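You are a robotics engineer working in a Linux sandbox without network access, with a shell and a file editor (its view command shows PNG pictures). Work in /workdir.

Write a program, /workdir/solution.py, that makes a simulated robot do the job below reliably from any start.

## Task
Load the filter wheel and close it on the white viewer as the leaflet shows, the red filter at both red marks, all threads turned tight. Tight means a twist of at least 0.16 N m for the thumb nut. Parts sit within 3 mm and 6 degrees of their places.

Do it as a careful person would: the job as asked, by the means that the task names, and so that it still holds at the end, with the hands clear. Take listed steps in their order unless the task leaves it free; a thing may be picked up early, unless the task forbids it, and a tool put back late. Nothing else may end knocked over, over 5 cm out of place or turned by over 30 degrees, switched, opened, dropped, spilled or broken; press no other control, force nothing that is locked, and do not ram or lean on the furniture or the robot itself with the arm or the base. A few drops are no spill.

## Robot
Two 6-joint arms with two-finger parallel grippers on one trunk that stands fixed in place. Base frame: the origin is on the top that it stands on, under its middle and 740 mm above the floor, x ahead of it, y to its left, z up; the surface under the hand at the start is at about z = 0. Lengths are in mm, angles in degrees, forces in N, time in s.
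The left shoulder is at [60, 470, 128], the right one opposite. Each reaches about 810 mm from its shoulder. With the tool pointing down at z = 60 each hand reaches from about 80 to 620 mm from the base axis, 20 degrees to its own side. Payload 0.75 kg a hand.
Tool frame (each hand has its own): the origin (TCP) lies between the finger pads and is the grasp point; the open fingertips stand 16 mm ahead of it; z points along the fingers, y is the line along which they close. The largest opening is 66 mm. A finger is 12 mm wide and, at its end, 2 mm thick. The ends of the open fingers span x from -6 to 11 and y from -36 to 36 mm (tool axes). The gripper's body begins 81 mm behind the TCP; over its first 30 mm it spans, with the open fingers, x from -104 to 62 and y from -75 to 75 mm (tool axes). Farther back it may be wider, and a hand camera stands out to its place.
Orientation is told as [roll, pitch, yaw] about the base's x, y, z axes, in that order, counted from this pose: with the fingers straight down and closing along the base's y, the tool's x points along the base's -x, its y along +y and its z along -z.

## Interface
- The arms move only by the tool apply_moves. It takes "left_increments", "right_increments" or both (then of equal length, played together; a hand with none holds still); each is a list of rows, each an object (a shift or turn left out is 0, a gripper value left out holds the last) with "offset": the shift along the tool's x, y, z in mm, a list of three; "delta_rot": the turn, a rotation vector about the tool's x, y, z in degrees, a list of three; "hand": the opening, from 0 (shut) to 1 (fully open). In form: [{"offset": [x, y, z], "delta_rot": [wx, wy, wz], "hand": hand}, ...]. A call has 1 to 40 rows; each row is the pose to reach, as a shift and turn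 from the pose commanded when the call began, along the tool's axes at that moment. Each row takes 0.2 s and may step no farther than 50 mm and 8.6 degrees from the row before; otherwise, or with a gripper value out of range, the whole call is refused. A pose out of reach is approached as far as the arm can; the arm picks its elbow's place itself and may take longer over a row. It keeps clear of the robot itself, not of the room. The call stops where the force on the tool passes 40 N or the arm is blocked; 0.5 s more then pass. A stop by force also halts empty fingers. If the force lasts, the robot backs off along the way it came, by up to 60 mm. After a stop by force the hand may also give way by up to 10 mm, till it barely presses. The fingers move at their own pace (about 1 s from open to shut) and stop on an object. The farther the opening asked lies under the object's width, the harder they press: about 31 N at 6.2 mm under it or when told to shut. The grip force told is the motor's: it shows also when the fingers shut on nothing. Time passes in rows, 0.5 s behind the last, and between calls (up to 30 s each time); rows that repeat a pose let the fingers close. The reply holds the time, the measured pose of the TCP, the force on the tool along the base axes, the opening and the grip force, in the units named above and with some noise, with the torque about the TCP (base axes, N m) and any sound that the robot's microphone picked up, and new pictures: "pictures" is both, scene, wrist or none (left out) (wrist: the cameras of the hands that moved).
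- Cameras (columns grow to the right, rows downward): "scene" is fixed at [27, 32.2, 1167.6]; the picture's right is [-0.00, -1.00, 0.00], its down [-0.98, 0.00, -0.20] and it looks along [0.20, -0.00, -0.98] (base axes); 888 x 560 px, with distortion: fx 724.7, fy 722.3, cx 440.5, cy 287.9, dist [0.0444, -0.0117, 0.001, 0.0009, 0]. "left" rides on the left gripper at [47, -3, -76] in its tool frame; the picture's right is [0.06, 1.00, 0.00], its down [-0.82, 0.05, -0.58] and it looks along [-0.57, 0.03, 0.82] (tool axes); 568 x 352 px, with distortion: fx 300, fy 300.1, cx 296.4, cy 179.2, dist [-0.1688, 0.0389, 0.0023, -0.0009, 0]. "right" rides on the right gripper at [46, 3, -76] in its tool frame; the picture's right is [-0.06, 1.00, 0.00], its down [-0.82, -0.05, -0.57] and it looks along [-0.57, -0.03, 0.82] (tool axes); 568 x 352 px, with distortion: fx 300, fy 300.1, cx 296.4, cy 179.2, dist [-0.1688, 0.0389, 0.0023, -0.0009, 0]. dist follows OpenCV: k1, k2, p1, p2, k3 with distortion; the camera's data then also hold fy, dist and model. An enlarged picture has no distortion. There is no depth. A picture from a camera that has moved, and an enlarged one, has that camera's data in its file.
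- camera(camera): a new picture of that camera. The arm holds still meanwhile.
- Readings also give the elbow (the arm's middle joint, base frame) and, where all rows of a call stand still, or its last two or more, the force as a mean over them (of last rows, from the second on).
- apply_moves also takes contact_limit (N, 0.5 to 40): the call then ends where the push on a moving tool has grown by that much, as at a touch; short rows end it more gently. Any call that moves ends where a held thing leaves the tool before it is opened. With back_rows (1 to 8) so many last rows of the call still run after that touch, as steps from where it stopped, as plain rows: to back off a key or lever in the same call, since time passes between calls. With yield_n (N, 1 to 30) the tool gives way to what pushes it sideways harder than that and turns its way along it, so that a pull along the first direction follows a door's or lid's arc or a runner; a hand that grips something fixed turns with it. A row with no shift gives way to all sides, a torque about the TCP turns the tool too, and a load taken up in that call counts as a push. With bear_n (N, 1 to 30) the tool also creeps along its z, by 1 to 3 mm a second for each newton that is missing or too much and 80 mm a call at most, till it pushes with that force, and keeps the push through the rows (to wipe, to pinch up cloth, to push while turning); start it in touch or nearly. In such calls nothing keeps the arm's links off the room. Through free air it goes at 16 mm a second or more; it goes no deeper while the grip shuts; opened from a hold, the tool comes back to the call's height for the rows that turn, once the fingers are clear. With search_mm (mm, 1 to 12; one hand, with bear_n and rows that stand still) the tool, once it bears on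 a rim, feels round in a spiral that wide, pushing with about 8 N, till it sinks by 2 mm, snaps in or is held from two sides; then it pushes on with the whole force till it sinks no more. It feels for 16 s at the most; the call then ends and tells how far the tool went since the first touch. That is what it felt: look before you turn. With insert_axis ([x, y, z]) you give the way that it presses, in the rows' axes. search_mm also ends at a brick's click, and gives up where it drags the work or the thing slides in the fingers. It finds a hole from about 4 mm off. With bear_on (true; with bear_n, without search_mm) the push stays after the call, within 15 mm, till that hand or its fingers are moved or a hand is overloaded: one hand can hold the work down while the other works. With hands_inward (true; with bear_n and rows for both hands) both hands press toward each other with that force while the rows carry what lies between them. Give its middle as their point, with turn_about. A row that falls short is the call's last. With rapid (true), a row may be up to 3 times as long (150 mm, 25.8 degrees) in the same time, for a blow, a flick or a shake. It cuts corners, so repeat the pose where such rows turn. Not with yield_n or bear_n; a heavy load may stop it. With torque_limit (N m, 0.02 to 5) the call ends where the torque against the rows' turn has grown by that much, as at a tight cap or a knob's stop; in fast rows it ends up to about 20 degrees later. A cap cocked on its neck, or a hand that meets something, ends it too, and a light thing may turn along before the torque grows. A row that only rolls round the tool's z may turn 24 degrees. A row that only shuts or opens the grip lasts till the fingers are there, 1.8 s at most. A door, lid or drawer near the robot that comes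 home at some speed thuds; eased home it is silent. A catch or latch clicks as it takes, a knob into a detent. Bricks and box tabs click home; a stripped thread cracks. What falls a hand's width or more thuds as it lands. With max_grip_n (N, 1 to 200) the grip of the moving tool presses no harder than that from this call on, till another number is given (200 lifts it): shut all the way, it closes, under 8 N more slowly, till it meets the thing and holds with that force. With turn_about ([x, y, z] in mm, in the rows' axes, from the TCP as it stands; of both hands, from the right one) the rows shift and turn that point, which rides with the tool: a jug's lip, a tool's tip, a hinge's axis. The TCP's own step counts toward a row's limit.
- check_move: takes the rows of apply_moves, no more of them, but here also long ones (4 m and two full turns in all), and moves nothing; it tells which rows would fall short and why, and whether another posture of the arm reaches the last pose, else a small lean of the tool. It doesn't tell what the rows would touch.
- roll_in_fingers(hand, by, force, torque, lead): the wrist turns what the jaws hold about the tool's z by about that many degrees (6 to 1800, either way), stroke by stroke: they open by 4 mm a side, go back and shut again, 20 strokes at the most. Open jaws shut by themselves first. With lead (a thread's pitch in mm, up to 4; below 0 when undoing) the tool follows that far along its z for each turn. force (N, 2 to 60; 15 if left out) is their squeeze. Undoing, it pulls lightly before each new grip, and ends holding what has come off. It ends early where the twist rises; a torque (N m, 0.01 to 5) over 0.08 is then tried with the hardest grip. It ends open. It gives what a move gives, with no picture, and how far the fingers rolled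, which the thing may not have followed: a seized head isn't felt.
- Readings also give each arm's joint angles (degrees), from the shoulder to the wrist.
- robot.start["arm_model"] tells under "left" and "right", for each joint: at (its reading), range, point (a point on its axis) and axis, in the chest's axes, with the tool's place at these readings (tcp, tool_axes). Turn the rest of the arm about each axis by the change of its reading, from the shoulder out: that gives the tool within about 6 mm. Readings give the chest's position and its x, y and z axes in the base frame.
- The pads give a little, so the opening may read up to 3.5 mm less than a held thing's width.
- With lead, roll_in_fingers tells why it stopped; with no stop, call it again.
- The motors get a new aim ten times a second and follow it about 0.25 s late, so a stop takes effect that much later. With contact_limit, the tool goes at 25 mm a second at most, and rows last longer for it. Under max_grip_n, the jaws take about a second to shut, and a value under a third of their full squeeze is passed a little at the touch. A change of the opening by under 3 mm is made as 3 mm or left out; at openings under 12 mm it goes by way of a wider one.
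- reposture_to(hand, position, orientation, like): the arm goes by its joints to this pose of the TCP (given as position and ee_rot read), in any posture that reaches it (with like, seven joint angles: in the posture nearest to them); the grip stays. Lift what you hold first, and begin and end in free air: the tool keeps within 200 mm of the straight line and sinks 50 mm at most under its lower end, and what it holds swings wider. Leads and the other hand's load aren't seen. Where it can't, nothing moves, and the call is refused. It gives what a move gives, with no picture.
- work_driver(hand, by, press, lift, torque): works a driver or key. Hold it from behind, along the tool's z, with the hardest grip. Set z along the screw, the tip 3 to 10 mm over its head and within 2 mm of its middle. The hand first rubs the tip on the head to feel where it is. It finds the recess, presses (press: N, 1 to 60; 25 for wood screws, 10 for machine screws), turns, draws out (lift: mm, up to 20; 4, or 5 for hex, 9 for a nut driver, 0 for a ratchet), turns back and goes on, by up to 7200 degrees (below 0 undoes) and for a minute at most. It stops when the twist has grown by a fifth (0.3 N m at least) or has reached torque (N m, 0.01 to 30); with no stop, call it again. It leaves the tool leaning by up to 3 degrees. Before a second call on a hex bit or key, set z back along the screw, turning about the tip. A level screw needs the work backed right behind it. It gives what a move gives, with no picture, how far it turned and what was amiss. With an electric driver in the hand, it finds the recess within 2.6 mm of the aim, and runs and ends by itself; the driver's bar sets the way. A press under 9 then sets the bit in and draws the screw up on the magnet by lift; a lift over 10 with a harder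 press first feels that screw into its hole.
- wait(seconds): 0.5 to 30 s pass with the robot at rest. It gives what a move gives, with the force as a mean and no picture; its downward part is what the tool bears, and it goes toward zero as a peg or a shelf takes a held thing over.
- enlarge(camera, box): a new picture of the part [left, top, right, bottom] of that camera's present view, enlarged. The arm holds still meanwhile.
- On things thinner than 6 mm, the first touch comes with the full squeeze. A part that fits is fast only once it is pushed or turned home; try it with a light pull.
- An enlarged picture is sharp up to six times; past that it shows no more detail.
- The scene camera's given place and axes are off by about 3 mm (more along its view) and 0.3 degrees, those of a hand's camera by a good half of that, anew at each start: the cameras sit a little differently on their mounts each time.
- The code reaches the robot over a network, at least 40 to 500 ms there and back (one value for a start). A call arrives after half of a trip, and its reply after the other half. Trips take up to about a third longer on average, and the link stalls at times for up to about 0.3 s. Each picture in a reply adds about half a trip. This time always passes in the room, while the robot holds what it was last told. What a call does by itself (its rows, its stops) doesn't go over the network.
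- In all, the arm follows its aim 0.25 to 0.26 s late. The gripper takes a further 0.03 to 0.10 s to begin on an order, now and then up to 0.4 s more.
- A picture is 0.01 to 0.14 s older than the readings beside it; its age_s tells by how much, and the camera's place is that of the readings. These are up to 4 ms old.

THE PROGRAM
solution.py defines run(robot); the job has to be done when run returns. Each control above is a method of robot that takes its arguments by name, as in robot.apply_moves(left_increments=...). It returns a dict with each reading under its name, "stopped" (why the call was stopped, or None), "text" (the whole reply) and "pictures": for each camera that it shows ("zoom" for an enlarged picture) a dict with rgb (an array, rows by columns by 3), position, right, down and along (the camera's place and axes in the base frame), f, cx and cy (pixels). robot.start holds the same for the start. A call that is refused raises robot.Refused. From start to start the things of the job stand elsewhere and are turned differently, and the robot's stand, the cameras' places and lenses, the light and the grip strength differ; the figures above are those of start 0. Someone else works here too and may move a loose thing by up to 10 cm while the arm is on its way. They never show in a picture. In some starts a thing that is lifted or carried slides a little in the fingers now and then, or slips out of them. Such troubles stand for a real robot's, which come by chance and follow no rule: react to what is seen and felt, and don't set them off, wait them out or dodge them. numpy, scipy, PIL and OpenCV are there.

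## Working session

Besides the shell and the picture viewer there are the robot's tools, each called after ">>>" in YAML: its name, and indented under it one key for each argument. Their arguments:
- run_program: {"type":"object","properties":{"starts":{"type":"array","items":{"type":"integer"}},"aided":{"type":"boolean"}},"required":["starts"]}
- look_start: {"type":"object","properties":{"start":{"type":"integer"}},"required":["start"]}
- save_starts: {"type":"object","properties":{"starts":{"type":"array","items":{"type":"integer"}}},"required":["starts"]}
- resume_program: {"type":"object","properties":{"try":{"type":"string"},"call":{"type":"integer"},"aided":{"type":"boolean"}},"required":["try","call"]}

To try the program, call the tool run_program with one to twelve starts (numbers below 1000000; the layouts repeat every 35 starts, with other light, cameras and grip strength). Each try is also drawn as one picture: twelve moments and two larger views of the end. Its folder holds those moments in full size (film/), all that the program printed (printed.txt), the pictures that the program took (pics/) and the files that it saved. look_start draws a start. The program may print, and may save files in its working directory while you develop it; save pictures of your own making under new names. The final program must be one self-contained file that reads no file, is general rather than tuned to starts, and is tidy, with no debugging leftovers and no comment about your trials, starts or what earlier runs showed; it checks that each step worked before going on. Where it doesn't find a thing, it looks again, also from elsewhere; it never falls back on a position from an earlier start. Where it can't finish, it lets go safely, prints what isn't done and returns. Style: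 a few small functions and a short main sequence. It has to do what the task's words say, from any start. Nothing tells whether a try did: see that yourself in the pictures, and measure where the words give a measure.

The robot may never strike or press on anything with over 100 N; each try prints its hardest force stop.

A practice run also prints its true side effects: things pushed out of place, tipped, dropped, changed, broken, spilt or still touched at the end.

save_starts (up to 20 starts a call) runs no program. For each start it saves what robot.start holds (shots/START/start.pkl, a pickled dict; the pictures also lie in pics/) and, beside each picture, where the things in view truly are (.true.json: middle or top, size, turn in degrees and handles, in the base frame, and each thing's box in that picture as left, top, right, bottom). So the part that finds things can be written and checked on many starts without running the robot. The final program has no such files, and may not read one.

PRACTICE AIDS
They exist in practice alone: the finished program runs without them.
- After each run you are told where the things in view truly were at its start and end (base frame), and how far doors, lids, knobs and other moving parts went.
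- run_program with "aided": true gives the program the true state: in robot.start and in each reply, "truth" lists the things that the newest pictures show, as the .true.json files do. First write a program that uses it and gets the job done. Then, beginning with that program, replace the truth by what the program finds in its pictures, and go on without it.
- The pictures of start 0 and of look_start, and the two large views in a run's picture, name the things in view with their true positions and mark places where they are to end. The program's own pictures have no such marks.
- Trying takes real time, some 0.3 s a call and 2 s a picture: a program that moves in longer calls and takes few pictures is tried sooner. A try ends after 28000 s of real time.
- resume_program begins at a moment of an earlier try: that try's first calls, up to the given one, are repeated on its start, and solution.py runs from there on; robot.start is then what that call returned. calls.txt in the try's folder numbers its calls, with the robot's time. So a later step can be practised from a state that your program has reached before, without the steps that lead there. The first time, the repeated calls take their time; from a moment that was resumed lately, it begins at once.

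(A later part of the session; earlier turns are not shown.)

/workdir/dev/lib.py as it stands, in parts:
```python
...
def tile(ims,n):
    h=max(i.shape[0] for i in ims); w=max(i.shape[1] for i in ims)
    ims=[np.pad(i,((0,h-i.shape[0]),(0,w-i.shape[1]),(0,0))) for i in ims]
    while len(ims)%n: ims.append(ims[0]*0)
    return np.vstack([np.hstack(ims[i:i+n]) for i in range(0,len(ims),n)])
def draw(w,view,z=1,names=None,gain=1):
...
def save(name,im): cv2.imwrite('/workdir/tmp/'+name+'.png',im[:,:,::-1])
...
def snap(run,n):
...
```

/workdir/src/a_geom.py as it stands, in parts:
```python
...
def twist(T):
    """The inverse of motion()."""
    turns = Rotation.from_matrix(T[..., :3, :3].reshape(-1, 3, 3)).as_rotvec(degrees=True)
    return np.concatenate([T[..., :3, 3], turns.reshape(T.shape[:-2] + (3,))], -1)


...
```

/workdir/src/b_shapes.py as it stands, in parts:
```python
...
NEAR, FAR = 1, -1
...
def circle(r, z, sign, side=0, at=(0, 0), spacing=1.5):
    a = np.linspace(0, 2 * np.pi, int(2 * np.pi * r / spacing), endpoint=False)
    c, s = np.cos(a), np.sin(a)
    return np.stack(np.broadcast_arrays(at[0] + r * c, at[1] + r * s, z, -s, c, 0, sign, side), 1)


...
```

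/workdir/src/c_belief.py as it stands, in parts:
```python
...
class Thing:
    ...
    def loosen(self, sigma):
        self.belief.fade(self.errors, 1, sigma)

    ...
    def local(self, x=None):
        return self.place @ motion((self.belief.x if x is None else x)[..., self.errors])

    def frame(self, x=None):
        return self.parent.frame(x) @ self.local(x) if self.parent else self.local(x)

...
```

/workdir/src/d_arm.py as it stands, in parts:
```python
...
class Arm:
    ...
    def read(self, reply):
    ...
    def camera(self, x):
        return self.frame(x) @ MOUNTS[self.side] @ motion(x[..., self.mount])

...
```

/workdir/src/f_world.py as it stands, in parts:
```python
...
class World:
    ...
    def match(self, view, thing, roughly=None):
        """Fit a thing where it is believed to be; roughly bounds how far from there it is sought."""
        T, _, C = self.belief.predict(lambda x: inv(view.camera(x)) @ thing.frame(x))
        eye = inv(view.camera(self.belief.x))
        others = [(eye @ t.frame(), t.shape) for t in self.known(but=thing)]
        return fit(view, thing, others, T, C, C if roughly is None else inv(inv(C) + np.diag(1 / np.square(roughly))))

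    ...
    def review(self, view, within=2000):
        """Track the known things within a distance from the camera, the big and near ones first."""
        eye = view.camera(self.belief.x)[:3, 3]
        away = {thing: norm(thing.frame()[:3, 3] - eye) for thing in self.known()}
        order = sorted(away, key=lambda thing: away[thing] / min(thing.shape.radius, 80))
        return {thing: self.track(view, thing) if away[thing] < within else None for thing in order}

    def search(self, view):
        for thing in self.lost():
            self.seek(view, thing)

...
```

```bash
cd /workdir && awk '/> install nut/{f=1} f' runs/019_start0/log.txt | grep -v " mv " | sed -n 14,110p | cut -c1-200
```

```text
588 c387     width 28.1 q [-42.9  57.   47.    0.9  73.9  46.5]
589 c389     v131 vie 1.00/1 [ 0.  -0.4 -0.1  0.  -0.   0. ] | nut 0.88/0 [ 0.1  0.6 -0.1  0.3 -0.1  0. ]
592 c390    > carry nut viewer
592 c390     > sight left viewer
594 c392      v132 cov 0.88/3 [ 1.7 -1.1  0.1  0.2 -0.1  0.1] | vie 0.93/4 [-0.1 -0.1 -0.6  0.3 -0.1  0.3] | nut 0.76/6 [-0.   0.4 -0.4 -0.4  0.1 -0. ] | nut 0.89/1 [ 0.   0.4 -2.1  1.9  0.1  0. ]
594 c392     < sight True
596 c393    > line_up left nut
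596 c394     v133 cov 0.79/5 [-0.1 -0.3  1.1 -0.2 -0.1 -0. ] | cov 0.78/5 [-0.1 -0.3  1.1 -0.2 -0.1 -0. ] | vie 0.91/0 [ 0.1 -0.   0.1  0.  -0.  -0.1] | nut 0.66/0 [ 0.   0.   0.1 -0.   0.   0. ] | nu
598 c396     v134 cov 0.81/7 [ 0.2  0.1 -1.  -0.  -0.1  0. ] | vie 0.96/2 [ 0.1  0.1 -0.4  0.2 -0.1  0.2] | nut 0.65/0 [-0.  -0.   0.1 -0.1  0.  -0. ] | nut 0.72/0 [-0.  -0.2 -1.3  1.5 -0.  -0. ]
601 c398    < [ 0.1 -0.1  0.   0.6 -0.2 -0.1] gap 8.9
601 c398    > lower left nut
602 c400     v135 cov 0.84/1 [ 0.1  0.3 -0.7 -0.2 -0.1 -0. ] | vie 0.94/0 [ 0.1 -0.  -0.1 -0.  -0.1  0. ] | nut 0.51/0 [-0.  -0.1 -0.  -0.2  0.1 -0. ] | nut 0.62/0 [-0.1 -0.4 -1.7  1.5  0.3 -0. ]
602 c400     misfit nut [2.  2.6] [-0.3 -2.   2.5  0.1 -0.   0.1]
602 c400    < lower False
604 c401    > line_up left nut
604 c402     v136 cov 0.83/0 [-0.1  0.   0.  -0.   0.  -0. ] | vie 0.93/0 [ 0.   0.1 -0.   0.1  0.   0. ] | nut 0.77/0 [ 0.   0.1  0.   0.1 -0.1  0. ] | nut 0.75/0 [ 0.   0.1  0.   0.2 -0.1 -0. ]
606 c404     v137 cov 0.82/2 [-0.  -0.4  0.1 -0.1 -0.1 -0.1] | vie 0.94/0 [-0.  -0.  -0.  -0.1  0.  -0. ] | nut 0.65/0 [-0.  0.  0.  0. -0. -0.] | nut 0.73/0 [-0.1 -0.2 -1.4  1.5  0.1 -0. ]
609 c406    < [ 0.1  0.5  0.   0.6 -0.   0.1] gap 5.0
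609 c406    > lower left nut
611 c408     v138 cov 0.83/6 [-0.4 -0.2  2.1 -0.2  0.1  0. ] | vie 0.92/0 [ 0.1  0.   0.1  0.1 -0.  -0. ] | nut 0.63/0 [ 0.  0.  0.  0. -0. -0.] | nut 0.70/0 [ 0.  -0.2 -1.2  1.3  0.  -0. ]
611 c408     misfit nut [1.  2.2] [-1.   0.   2.1  0.2 -0.1  0. ]
612 c410     v139 cov 0.83/6 [ 0.5  0.5 -2.1  0.1 -0.1 -0. ] | vie 0.92/0 [ 0.   0.1 -0.1  0.1 -0.   0. ] | nut 0.61/0 [ 0.   0.   0.1 -0.  -0.1  0. ] | nut 0.75/0 [-0.  -0.3 -1.6  1.7 -0.  -0. ]
612 c410     misfit nut [ 0.2 -0.2] [-0.1 -0.1 -1.   2.2 -0.1  0.1]
612 c410    < lower True
616 c411    STOPPED stopped in row 7 (left hand): the held thing left the tool; the commanded pose is now the measured one
616 c411    TEXT stopped in row 7 (left hand): the held thing left the tool; the commanded pose is now the measured one
616 c411    roll -148.2 got -123.8 Mz 0.03 w 0.0 22.0 nutz 26.9
620 c412    roll 275.5 got 275.0 Mz 0.02 w 0.0 22.0 nutz 85.3
620 c412    > let_go left nut
628 c415    roll -300.4 got -300.5 Mz 0.0 w 41.0 0.1 nutz 84.3
628 c416    v140 cov 0.28/2 [ 0.9  1.2  0.8 -0.  -0.2  0.1] | cov 0.34/2 [ 0.1 -0.9  0.4 -0.  -0.1 -6.2] | vie 0.02/0 [-0. -0. -0. -0.  0.  0.] | vie 0.64/9 [11.4  4.2 -0.3 -0.  -0.1 -2.3] | nut 0.20/
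628 c416    TROUBLE the nut is not on the post
628 c416   > recover nut
628 c416   > screw_on nut viewer
628 c416    > sight left nut
635 c418     v141 cov 0.32/2 [ 0.   1.6 -0.7 -0.  -0.  -0. ] | cov 0.29/1 [-1.1  1.2 -0.3 -0.   0.  -1.5] | vie 0.01/0 [-0.3 -0.  -0.  -0.   0.   0. ] | vie 0.52/9 [11.   4.7 -0.6  0.1 -0.1 -2. ] | nu
635 c418    < sight False
642 c420    v142 lea 1.00/0
642 c420    v142 found viewer [307.5  29.3  -0. ] -172
642 c420    > sight left nut
650 c422     v143 cov 0.86/1 [-0.1 -0.8 -0.7  0.3 -0.1  0.1] | vie 0.93/3 [ 0.1 -0.3 -0.2  0.3 -0.1  0.1] | nut 0.66/1 | nut 0.66/1
650 c422    < sight True
650 c422    > approach left nut
652 c424     v144 cov 0.81/1 [-0.  -0.3 -0.3 -0.1 -0.1  0. ] | vie 0.97/1 [ 0.2 -0.  -0.2  0.1 -0.1 -0. ] | nut 0.76/0 | nut 0.75/1
652 c424     settle 0 [ 1.7  1.2 -0.4  0.1 -0.  -0.1]
654 c425     settle 1 [ 0.4  0.5  0.9  0.2  0.1 -0.2]
654 c426     v145 cov 0.85/3 [ 0.4 -0.9  0.5 -0.2  0.1  0.1] | vie 0.94/2 [ 0.3  0.1  0.1  0.2 -0.1 -0.2] | nut 0.66/1 | nut 0.67/1
654 c426    < approach True
654 c426    > pick_up left nut
654 c426     > clasp left nut
656 c427     width 28.4 q [-61.5  43.4  55.5   1.2  79.1  -0.6]
658 c429     v146 cov 0.79/45 [ 0.9  2.2 -0.5  0.  -0.1  0.1] | cov 0.79/45 [ 0.8  2.3 -0.5 -0.  -0.1  0.1] | vie 0.69/16 [ 1.4  0.1 -0.3  0.3 -0.3  0.1] | vie 0.68/0 [ 1.8 -1.4 -0.1  0.  -0.   0.3] |
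660 c430    > carry nut viewer
660 c430     > sight left viewer
662 c432      v147 cov 0.90/3 [ 1.3  1.5  0.2  0.1 -0.  -0.1] | vie 0.97/3 [-0.  -0.4  0.1  0.1  0.  -0.1] | nut 0.57/0 [ 0.1 -0.1 -0.2 -0.4 -0.1  0. ] | nut 0.88/0 [ 0.6 -0.4 -1.1 -2.9 -1.8 -0. ]
662 c432     < sight True
664 c433    > line_up left nut
664 c434     v148 cov 0.85/4 [ 0.3  0.5 -0.3 -0.1  0.   0.2] | vie 0.97/2 [ 0.1 -0.3 -0.2  0.1  0.2  0. ] | nut 0.69/0 [ 0.  -0.   0.1  0.5 -0.3  0.1] | nut 0.78/0 [ 0.3  0.3  1.1  2.8 -0.8  0. ]
666 c436     v149 cov 0.85/3 [-0.3 -0.3 -0.3 -0.1  0.1  0.1] | vie 0.95/1 [ 0.1  0.  -0.2  0.1  0.  -0. ] | nut 0.71/0 [ 0.   0.  -0.   0.1  0.   0. ] | nut 0.68/0 [-0.   0.1 -0.4 -0.1 -0.2 -0. ]
668 c437    < [-0.   0.1  0.  -0.5 -0.  -0.1] gap 10.9
668 c437    > lower left nut
669 c439     v150 cov 0.86/0 [ 0.1 -0.1  0.3 -0.1  0.1  0. ] | vie 0.94/1 [ 0.  -0.1  0.  -0.   0.1 -0.1] | nut 0.90/0 [ 0.1 -0.2 -0.  -0.4 -0.3 -0. ]
669 c439     misfit nut [0.7 0.8] [ 0.2  0.6  0.5 -0.9 -0.3 -0.4]
669 c439    < lower True
672 c440    STOPPED stopped in row 6 (left hand): the held thing left the tool; the commanded pose is now the measured one
672 c440    TEXT stopped in row 6 (left hand): the held thing left the tool; the commanded pose is now the measured one
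672 c440    roll -130.1 got -102.2 Mz -0.01 w 0.0 17.9 nutz 22.2
676 c441    roll 272.1 got 272.1 Mz 0.04 w 0.0 17.3 nutz 85.3
676 c441    > let_go left nut
684 c444    roll -300.6 got -299.3 Mz -0.21 w 41.4 1.5 nutz 84.4
684 c445    v151 cov 0.89/2 [-0.4  0.3 -0.6 -0.1  0.5  0.1] | vie 0.86/0 [-0.1  0.  -0.   0.   0.  -0. ] | nut 0.75/0 | nut 0.75/0
691 c450    settle 5 [-4.4 -9.7 -1.1  0.9  0.5 -1.5]
691 c450    > clasp left nut
693 c451    width 25.9 q [ -61.2   42.3   56.7    1.4   77.6 -146.7]
695 c452    STOPPED stopped in row 3 (left hand): the held thing left the tool; the commanded pose is now the measured one
695 c452    TEXT stopped in row 3 (left hand): the held thing left the tool; the commanded pose is now the measured one
695 c452    roll 296.7 got 50.1 Mz -0.01 w 0.0 24.3 nutz 84.7
695 c452    > let_go left nut
700 c455    roll -53.3 got -53.0 Mz -0.03 w 41.0 0.0 nutz 84.5
700 c456    v152 cov 0.38/29 [ 2.6 -0.3  2.3 -0.  -0.6  0.1] | cov 0.44/34 [ 3.4 -0.1  1.8 -0.1 -0.4  3.8] | vie 0.00/0 [ 0.  0.  0. -0. -0.  0.] | vie 0.85/2 [-5.5 -0.  -0.2 -0.   0.   0.1] | nut 0.7
706 c460    settle 4 [-0.2 -0.2 -1.   0.1  0.1  0. ]
706 c460    > clasp left nut
707 c461    width 29.2 q [ -60.5   41.3   58.3    1.1   78.1 -147.9]
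714 c462    roll 297.9 got 297.5 Mz 0.03 w 28.4 15.3 nutz 85.0
714 c462    > let_go left nut
721 c465    roll -299.8 got -299.4 Mz -0.01 w 41.4 0.0 nutz 83.9
721 c466    v153 cov 0.89/2 [-0.5  0.5 -0.6 -0.3  0.2 -0.1] | vie 0.87/2 [-0.4  0.  -0.1  0.   0.2  0.1] | nut 0.79/2 | nut 0.78/2
725 c469    settle 3 [-0.4  0.7  1.1  0.  -0.6 -0.2]
725 c469    > clasp left nut
727 c470    width 28.4 q [ -60.7   41.9   57.9    1.4   78.1 -149.7]
731 c471    roll 299.7 got 299.2 Mz 0.06 w 28.4 14.3 nutz 84.1
731 c471    > let_go left nut
738 c474    roll -300.0 got -300.1 Mz -0.01 w 41.4 0.0 nutz 83.1
738 c475    v154 cov 0.89/1 [-0.   0.1 -0.3 -0.2  0.2  0. ] | vie 0.93/1 [-0.3 -0.  -0.  -0.   0.2  0.1] | nut 0.75/1 | nut 0.73/1
738 c475    settle 0 [-0.7 -0.8  0.8  0.1 -0.6  0. ]
738 c475    > clasp left nut
741 c476    width 28.4 q [ -60.7   42.1   57.8    1.5   78.2 -150. ]
```

```bash
cd /workdir && sed -n 258,270p runs/019_start3/calls.txt | cut -c1-250; cat dev/sv.py | head -40; python3 dev/sv.py 1 2 019_start3:96 019_start3:97 019_start3:98 019_start3:102
```

```text
258 426.2 s camera
259 427.8 s apply_moves
260 428.9 s apply_moves
261 429.3 s camera
262 432.4 s apply_moves
263 436.4 s apply_moves
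264 437.5 s apply_moves
265 439.2 s apply_moves
266 443.7 s apply_moves
267 444.1 s camera
268 446.2 s apply_moves
269 452.5 s apply_moves
270 452.9 s camera
exec(open('/workdir/dev/lib.py').read())
# usage: sv.py zoom cols run:n[:x0,y0,x1,y1] ...
z=float(sys.argv[1]); ims=[]
for a in sys.argv[3:]:
    a=a.split(':'); w,v=snap(a[0],int(a[1])); r=w.review(v); im=draw(w,v,z,gain=1.3)
    x0,y0,x1,y1=[int(float(t)*z) for t in (a[2].split(',') if len(a)>2 else (100,30,560,400))]
    ims.append(im[y0:y1,x0:x1])
save('a',tile(ims,int(sys.argv[2])))
```

View /workdir/tmp/a.png

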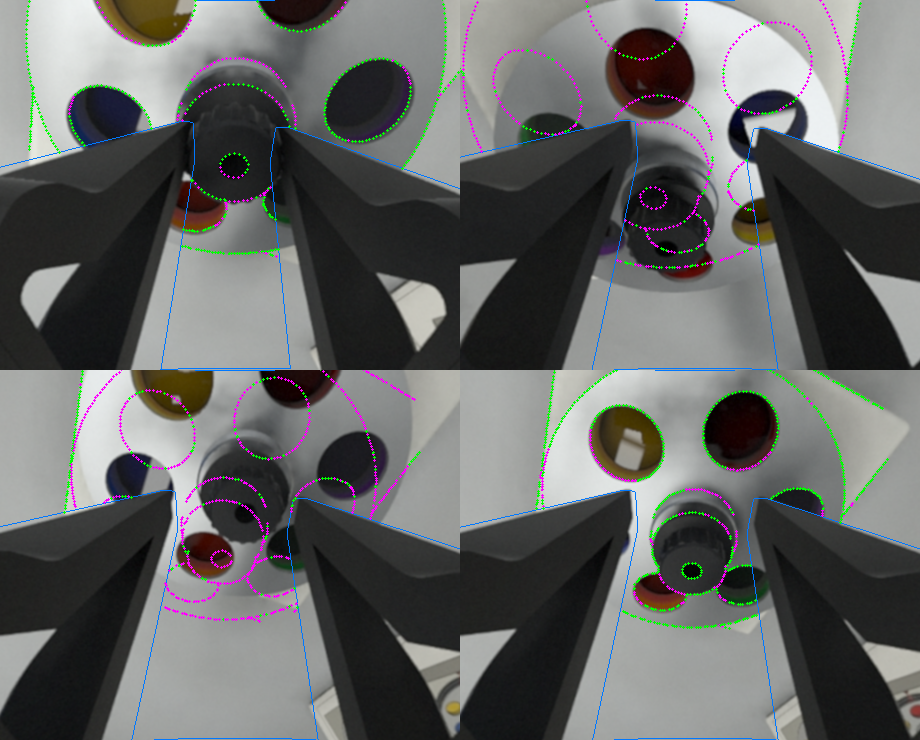

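```bash
cd /workdir && cat dev/lib.py; cat > dev/sv2.py <<'E'
exec(open('/workdir/dev/lib.py').read())
# usage: sv2.py zoom cols run:n:x0,y0,x1,y1 ...   (no review, raw + overlay)
z=float(sys.argv[1]); ims=[]
for a in sys.argv[3:]:
    a=a.split(':'); w,v=snap(a[0],int(a[1])); r=w.review(v); im=draw(w,v,z,gain=2.5)
    x0,y0,x1,y1=[int(float(t)*z) for t in a[2].split(',')]
    ims.append(im[y0:y1,x0:x1])
save('a',tile(ims,int(sys.argv[2])))
E
python3 dev/sv2.py 3.5 2 019_start3:92:270,100,400,250 019_start3:94:270,100,400,250
```

```text
import glob,pickle,time,json,sys
exec(''.join(open(f).read() for f in sorted(glob.glob('/workdir/src/[a-y]_*.py'))))
np.set_printoptions(precision=2,suppress=True,linewidth=170)
ST=[0,1,3,4,8,9,10,14,19,21,29,32]
NAMES=dict(leaflet='leaflet',viewer='filter viewer',wheel='filter wheel',cover='wheel cover',nut='thumb nut',**{c:c+' filter' for c in HUES})
def truepose(name,t):
    t=t[NAMES[name]]
    if name=='leaflet': return pose(*t['centre'][:2],rz=t['yaw']+90)@pose(-96.5)
    return pose(*t['centre'][:2],rz=t['yaw']-90)
def tile(ims,n):
    h=max(i.shape[0] for i in ims); w=max(i.shape[1] for i in ims)
    ims=[np.pad(i,((0,h-i.shape[0]),(0,w-i.shape[1]),(0,0))) for i in ims]
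    while len(ims)%n: ims.append(ims[0]*0)
    return np.vstack([np.hstack(ims[i:i+n]) for i in range(0,len(ims),n)])
def draw(w,view,z=1,names=None,gain=1):
    im=cv2.resize((255*(view.rgb/255)**(1/gain)).astype(np.uint8),None,fx=z,fy=z,interpolation=cv2.INTER_CUBIC); eye=inv(view.camera(w.belief.x))
    sol=[(eye@t.frame(),t.shape) for t in w.known()]
    cs,_=cv2.findContours(cv2.resize(view.free.astype(np.uint8),None,fx=z,fy=z,interpolation=0),cv2.RETR_LIST,cv2.CHAIN_APPROX_SIMPLE); cv2.drawContours(im,cs,-1,(0,120,255),1)
    for t in w.known():
        if names and t.name not in names: continue
        T=eye@t.frame(); E=view.visible(T,t.edges,sol)
        if not len(E): continue
        u=view.outline(T,E)[0]; p,n,f=view.trace(t.shape,E,T,1.5); g=f&(abs(((p-u)*n).sum(1))<1)
        for a,b in zip(u,g): cv2.circle(im,tuple((((a+.5)*z-.5)*16).astype(int)),16,(0,255,0) if b else (255,0,255),-1,shift=4)
    return im
def save(name,im): cv2.imwrite('/workdir/tmp/'+name+'.png',im[:,:,::-1])
_START=None
def snap(run,n):
    global _START
    p,side,st=pickle.load(open(f'/workdir/runs/{run}/v{n:03d}.pkl','rb')); p['rgb']=cv2.imdecode(p['rgb'],1)
    if _START is None: _START=pickle.load(open('/workdir/shots/0/start.pkl','rb'))
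    w=World(_START); w.belief.x,w.belief.P=st['x'],st['P']; A={a.side:a for a in w.arms}
    for a,(q,wd,sl,op) in zip(w.arms,st['arms']): a.q,a.width,a.slack,a.opening=q,wd,sl,op
    for k,(par,pl,attrs) in st['things'].items(): t=w.things[k]; t.parent=None if par is None else A.get(par) or w.things[par]; t.place=pl; vars(t).update(attrs)
    return w,(w.hand_view(A[side],p) if side else w.scene_view(p))
```

View /workdir/tmp/a.png

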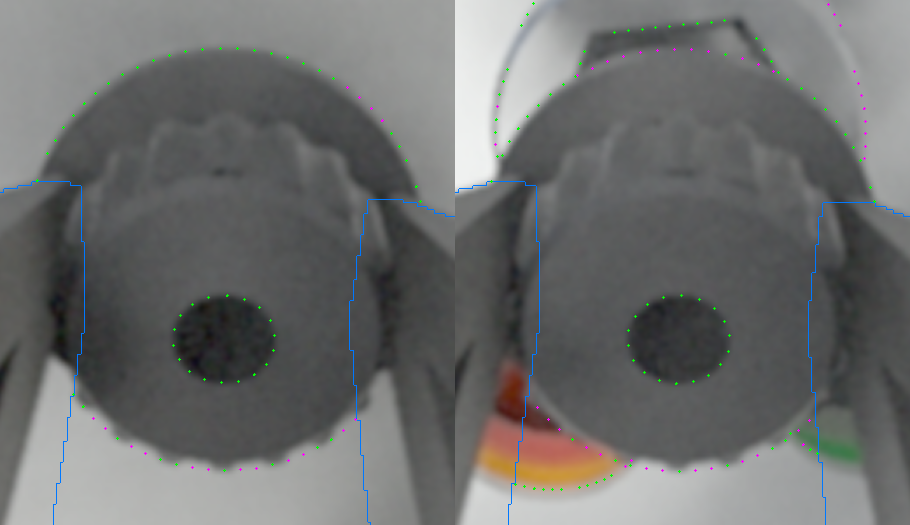

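```bash
cd /workdir && cat > dev/an12.py <<'E'
exec(open('/workdir/dev/lib.py').read())
import re,os
items=[]
for run in sorted(glob.glob('runs/019*')):
    run=os.path.basename(run); seen=False
    for l in open(f'runs/{run}/log.txt'):
        if '> install nut' in l: seen=True
        m=re.search(r' v(\d+) .*nut 0\.[5-9]',l)
        if seen and m: items.append((run,int(m.group(1))))
print(len(items))
data=[]
for run,n in items[::1][:70]:
    w,v=snap(run,n); t=w.things['nut']
    T=inv(v.camera(w.belief.x))@t.frame()
    if norm(T[:3,3])>130: continue
    t.loosen((1,1,1,2,2,0)); data.append((w,v,t))
print(len(data))
for r,z,h,fl in [(14.7,17,4.3,19),(14.4,17,4.3,19),(14.2,17,4.3,19),(14.0,18,4.3,19),(14.4,17,4.3,18.8),(14.4,17,4.15,19),(14.4,17,4.5,19)]:
    out=[]
    for w,v,t in data:
        t.edges=np.vstack([circle(fl,0,1,NEAR),circle(r,z,1,FAR),circle(fl,3,1,FAR),circle(h,18,1)])
        f=w.match(v,t); T=inv(v.camera(w.belief.x))@t.frame()
        out.append([f.share,*twist(inv(T)@f.pose)[[2]],(t.local()@inv(T)@f.pose)[2,3]])
    out=np.array(out); print(r,z,h,fl,out.mean(0),out.std(0),np.percentile(out[:,0],10))
E
python3 dev/an12.py
```

```text
97
53
14.7 17 4.3 19 [ 0.77 -0.19 33.39] [ 0.1   1.28 27.78] 0.6619718309859155
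14.4 17 4.3 19 [ 0.81 -0.16 33.41] [ 0.11  1.34 27.79] 0.6790803645401823
14.2 17 4.3 19 [ 0.82 -0.14 33.33] [ 0.1   1.26 27.8 ] 0.6845628224794311
14.0 18 4.3 19 [ 0.77 -0.19 33.41] [ 0.11  1.27 27.77] 0.6438631790744467
14.4 17 4.3 18.8 [ 0.8   0.18 33.57] [ 0.1   1.4  27.97] 0.6677083333333333
14.4 17 4.15 19 [ 0.8  -0.23 33.45] [ 0.12  1.18 27.74] 0.6811594202898551
14.4 17 4.5 19 [ 0.82 -0.59 33.72] [ 0.1   1.43 27.6 ] 0.704225352112676
```

```bash
cd /workdir && for s in 0 4; do grep -v " mv " runs/019_start$s/log.txt | tail -22 | cut -c1-170; done; awk '/> install yellow/{f=1} /> install red/{f=0} f' runs/019_start0/log.txt | grep -v " mv " | sed -n 14,42p | cut -c1-200
```

```text
806 c504    v158 cov 0.92/1 [-0.1  0.3 -0.2 -0.1  0.2 -0.1] | vie 0.86/1 [-0.2 -0.  -0.  -0.   0.1  0.1] | nut 0.77/0 | nut 0.79/0
806 c504    settle 0 [-0.4 -0.3 -1.5 -0.2 -0.5 -0. ]
806 c504    > clasp left nut
809 c505    width 28.4 q [ -60.6   42.2   58.     1.2   77.9 -149.6]
813 c506    roll 299.6 got 299.1 Mz 0.07 w 28.4 15.3 nutz 79.0
813 c506    > let_go left nut
820 c509    roll -300.0 got -299.7 Mz -0.03 w 41.4 0.1 nutz 77.9
820 c510    v159 cov 0.92/0 [-0.2  0.1 -0.1 -0.1  0.1 -0. ] | vie 0.85/1 [-0.2 -0.  -0.  -0.   0.1  0.1] | nut 0.83/0
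823 c512    settle 2 [-0.2 -0.4 -0.  -0.1 -0.3 -0. ]
823 c512    > clasp left nut
825 c513    width 28.4 q [ -60.6   42.2   58.4    1.2   77.3 -150. ]
826 c514    STOPPED stopped in row 3 (left hand): the torque grew by the amount asked; the commanded pose is now the measured one
826 c514    TEXT stopped in row 3 (left hand): the torque grew by the amount asked; the commanded pose is now the measured one
826 c514    roll 300.0 got 31.6 Mz -0.3 w 28.4 14.7 nutz 78.0
826 c514    > tighten left nut
828 c515     roll 2.5 got -0.0 Mz 0.06 w 28.1 29.9 nutz 77.8
829 c516     roll 2.5 got 0.9 Mz 0.32 w 28.1 30.2 nutz 77.8
830 c517     roll 2.5 got 2.4 Mz 0.39 w 28.1 30.1 nutz 77.8
830 c517    > let_go left nut
835 c521    v160 cov 0.86/1 [-0.   0.4 -0.2  0.1  0.3 -0. ] | vie 0.98/2 [-0.2 -0.3 -0.   0.  -0.1 -0. ] | nut 0.84/0
835 c521   < screw_on True
835 c521  wheelyaw -0.1
694 c504    settle 0 [-0.5 -0.1  1.7  0.2 -0.5  0. ]
694 c504    > clasp left nut
696 c505    width 28.5 q [ -64.6   43.    56.5    1.2   79.8 -150.3]
700 c506    roll 300.3 got 299.8 Mz 0.03 w 28.5 14.8 nutz 79.2
700 c506    > let_go left nut
706 c509    roll -300.1 got -300.1 Mz -0.03 w 41.5 0.0 nutz 78.2
706 c510    v165 cov 0.90/1 [-0.3  0.4 -0.  -0.2 -0.  -0.1] | vie 0.96/0 [ 0.1 -0.  -0.  -0.  -0.1 -0.1] | nut 0.78/0 | nut 0.76/0 | pur 0.67/1
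706 c510    settle 0 [-0.3  0.6  0.6  0.1 -0.5  0. ]
706 c510    > clasp left nut
708 c511    width 28.5 q [ -64.6   43.    56.7    1.1   79.6 -149.9]
711 c512    STOPPED stopped in row 6 (left hand): the torque grew by the amount asked; the commanded pose is now the measured one
711 c512    TEXT stopped in row 6 (left hand): the torque grew by the amount asked; the commanded pose is now the measured one
711 c512    roll 299.9 got 77.9 Mz -0.22 w 28.8 14.9 nutz 78.2
711 c512    > tighten left nut
712 c513     roll 2.5 got 0.2 Mz 0.13 w 28.2 24.3 nutz 77.9
713 c514     roll 2.5 got 1.5 Mz 0.21 w 28.2 24.5 nutz 77.9
714 c515     roll 2.5 got 2.3 Mz 0.29 w 28.2 24.1 nutz 77.9
715 c516     roll 2.5 got 2.3 Mz 0.32 w 28.2 24.3 nutz 77.9
715 c516    > let_go left nut
719 c520    v166 cov 0.85/5 [-1.6  0.4  0.3 -0.1  0.2 -0. ] | vie 0.99/5 [-0.  -0.4 -0.1 -0.2  0.1 -0.3] | nut 0.85/0 | yel 0.04/0 | yel 0.14/0
719 c520   < screw_on True
719 c520  wheelyaw 0.3
153 c87    settle 5 [  1.3  -0.3 -17.2  -0.    0.9  -0.7]
155 c88   < approach False
155 c88   > sight left yellow
161 c90    v29 yel 0.87/0 [-0.3  0.  -0.1  0.   0.  -0. ]
161 c90   < sight True
161 c90   > approach left yellow
164 c92    v30 yel 0.96/0 [-0.5  0.  -0.4  0.1  0.  -0.1]
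166 c93    settle 1 [-0.2 -0.7  0.4 -0.1 -0.4  0. ]
167 c94    settle 1 [ 0.2 -1.7 -0.2  0.   0.2 -0.3]
167 c95    v31 yel 0.99/1 [-0.2 -0.3  0.3 -0.   0.1 -0.1]
167 c95   < approach True
167 c95   > pick_up left yellow
167 c95    > clasp left yellow
170 c96    width 38.2 q [ 26.2  12.1 131.9 -10.5  67.3 166.3]
171 c98    v32 yel 0.95/0 [-0.3 -0.1  0.2 -0.5  0.1 -0. ]
174 c99   > set_down yellow
174 c99    > carry yellow
180 c100    > line_up left yellow
180 c101     v33 yel 0.98/2 [-0.2 -0.1 -0.6  1.  -0.5  0. ] | nut 0.89/2
182 c103     v34 yel 0.98/0 [-0.  -0.1 -0.1  0.  -0.  -0. ] | nut 0.91/0
182 c103    < [ 0.3  0.2 -0.3  1.  -0.8  0.2] gap 9.3
182 c103    > lower left yellow
184 c105     v35 yel 0.98/0 [ 0.1 -0.  -0.1  0.  -0.1 -0. ] | nut 0.97/0
184 c105     misfit yellow [ 0.4 -0.3] [-0.1 -0.4 -0.7  0.8 -1.   0.4]
184 c105    < lower True
184 c105    > let_go left yellow
190 c109    v36 yel 0.94/2 [-1.  -1.  -0.3  1.6 -1.7 -0. ]
190 c109    misfit yellow [0.5 0.6] [-0.3 -0.3 -0.2  1.6 -1.7  0. ]
190 c109   < set_down True
```

```bash
cd /workdir && awk '/> install yellow/{f=1} /> install red/{f=0} f' runs/019_start0/log.txt | sed -n '1,26p;62,76p' | cut -c1-200
```

```text
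125 c78  > install yellow wheel
125 c78   > waystation yellow
125 c78   > sight left yellow
143 c79    mv l [63.42, -82.82, 84.4, -0.36, 6.26, -20.76] miss [1.69, -0.98, 0.39, -1.06, -0.63, 1.99] F [3.3, 0.4, 0.5]
143 c80    v27 yel 0.91/1 [-0.1 -1.6 -0.2 -0.1  0.   2.8]
143 c80   < sight True
143 c80   > approach left yellow
147 c81    mv l [2.29, 17.47, 9.46, 0.98, -25.69, 29.25] miss [0.25, 0.12, -0.19, 0.19, 0.89, -0.06] F [-0.6, 1.0, 2.3]
147 c82    v28 yel 0.98/1 [-0.5 -0.2 -0.4 -0.   0.2 -0.6]
147 c82    settle 0 [ 1.8  0.8 -1.  -0.   0.8 -0.9]
149 c83    TEXT left hand out of reach, approached as far as the arm can: row 1 (row 1: the arm would meet the robot's body; short by 7.0 mm and 0.0 degrees)
149 c83    mv l [-0.25, 4.32, 2.85, -0.19, -7.91, 0.71] miss [-0.18, -3.31, -2.45, 0.22, 6.51, -0.98] F [-0.3, -0.4, 3.5]
150 c84    TEXT left hand out of reach, approached as far as the arm can: row 1 (row 1: the arm would meet the robot's body; short by 10.0 mm and 0.0 degrees)
150 c84    mv l [0.18, 3.31, 2.45, -0.21, -6.51, 0.98] miss [-0.2, -3.21, -2.46, 0.24, 6.52, -1.01] F [-0.7, -1.0, 2.5]
151 c85    TEXT left hand out of reach, approached as far as the arm can: row 1 (row 1: the arm would meet the robot's body; short by 9.0 mm and 1.0 degrees)
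151 c85    mv l [0.2, 3.21, 2.46, -0.24, -6.52, 1.01] miss [-0.19, -3.24, -2.42, 0.24, 6.51, -1.0] F [0.7, 0.4, 2.3]
152 c86    TEXT left hand out of reach, approached as far as the arm can: row 1 (row 1: the arm would meet the robot's body; short by 10.0 mm and 1.0 degrees)
152 c86    mv l [0.19, 3.24, 2.42, -0.24, -6.51, 1.0] miss [-0.23, -3.23, -2.38, 0.24, 6.46, -1.04] F [0.4, 0.3, 3.2]
153 c87    TEXT left hand out of reach, approached as far as the arm can: row 1 (row 1: the arm would meet the robot's body; short by 10.0 mm and 1.0 degrees)
153 c87    mv l [0.23, 3.23, 2.38, -0.24, -6.46, 1.04] miss [-0.31, -3.23, -2.33, 0.24, 6.41, -1.12] F [-0.4, 0.3, 3.1]
153 c87    settle 5 [  1.3  -0.3 -17.2  -0.    0.9  -0.7]
155 c88    mv l [0.0, -10.02, -13.12, -0.04, 23.14, 0.09] miss [0.65, -1.09, 0.01, -0.07, 0.11, 0.87] F [1.0, -0.5, -2.8]
155 c88   < approach False
155 c88   > sight left yellow
161 c89    mv l [24.19, 46.46, -30.81, -8.07, 18.47, 156.04] miss [-0.25, 0.82, -0.36, 0.16, -0.23, -0.43] F [-2.8, -2.9, -0.5]
161 c90    v29 yel 0.87/0 [-0.3  0.  -0.1  0.   0.  -0. ]
190 c109   > sight left yellow
193 c110    mv l [-4.08, 26.68, -27.13, 7.69, 25.34, -8.43] miss [-0.28, 0.11, 0.41, -0.18, -0.32, -0.19] F [-2.4, 3.1, -1.6]
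193 c111    v37 yel 0.97/1 [-1.3  1.3 -0.4  0.1 -0.  -0.1]
193 c111   < sight True
193 c111   > approach left yellow
196 c112    mv l [-0.65, 16.17, -1.96, 0.14, -14.34, -0.39] miss [-0.11, -0.25, 0.52, 0.51, -0.07, -0.23] F [0.3, 0.3, 2.4]
196 c113    v38 yel 0.00/0 [ 0.  0.  0. -0.  0. -0.] | yel 0.04/3 [-7.4  1.4  0.2 -0.  -0.   0. ] | nut 1.00/2
199 c114    mv l [0.0, -7.73, -8.43, 0.1, 16.15, -0.16] miss [-0.06, 0.06, 0.1, -0.09, -0.35, -0.28] F [0.8, -0.3, -3.2]
199 c114   < approach False
202 c115   mv l [62.4, -13.19, -19.02, 0.42, 53.99, -3.9] miss [-0.19, 0.01, -0.44, 0.16, -0.07, -0.27] F [1.1, 0.1, -3.4]
202 c115   mv r [0.01, 0.66, -0.13, 0.16, -0.33, 0.27] miss [0.02, 0.79, -0.15, 0.03, -0.14, 0.13] F [-3.3, 0.8, -2.5]
202 c116   v39 whe 1.00/2 | vie 0.98/0 | lea 1.00/0 | cov 0.98/0 | blu 0.96/0 | pur 0.79/0 | pur 0.92/0 | gre 0.62/0 | gre 0.74/0 | red 0.64/0 | red 0.65/0 | ora 0.69/0 | ora 0.61/0 | nut 0.94/0
202 c116   v39 found yellow [356.6 182.9   0. ] 98
202 c116   > sight left yellow
209 c117    mv l [-69.4, 10.93, 22.02, 0.38, -54.36, -2.44] miss [-0.22, 0.38, -0.56, -0.34, 0.6, 0.01] F [0.5, -0.6, 3.5]
```

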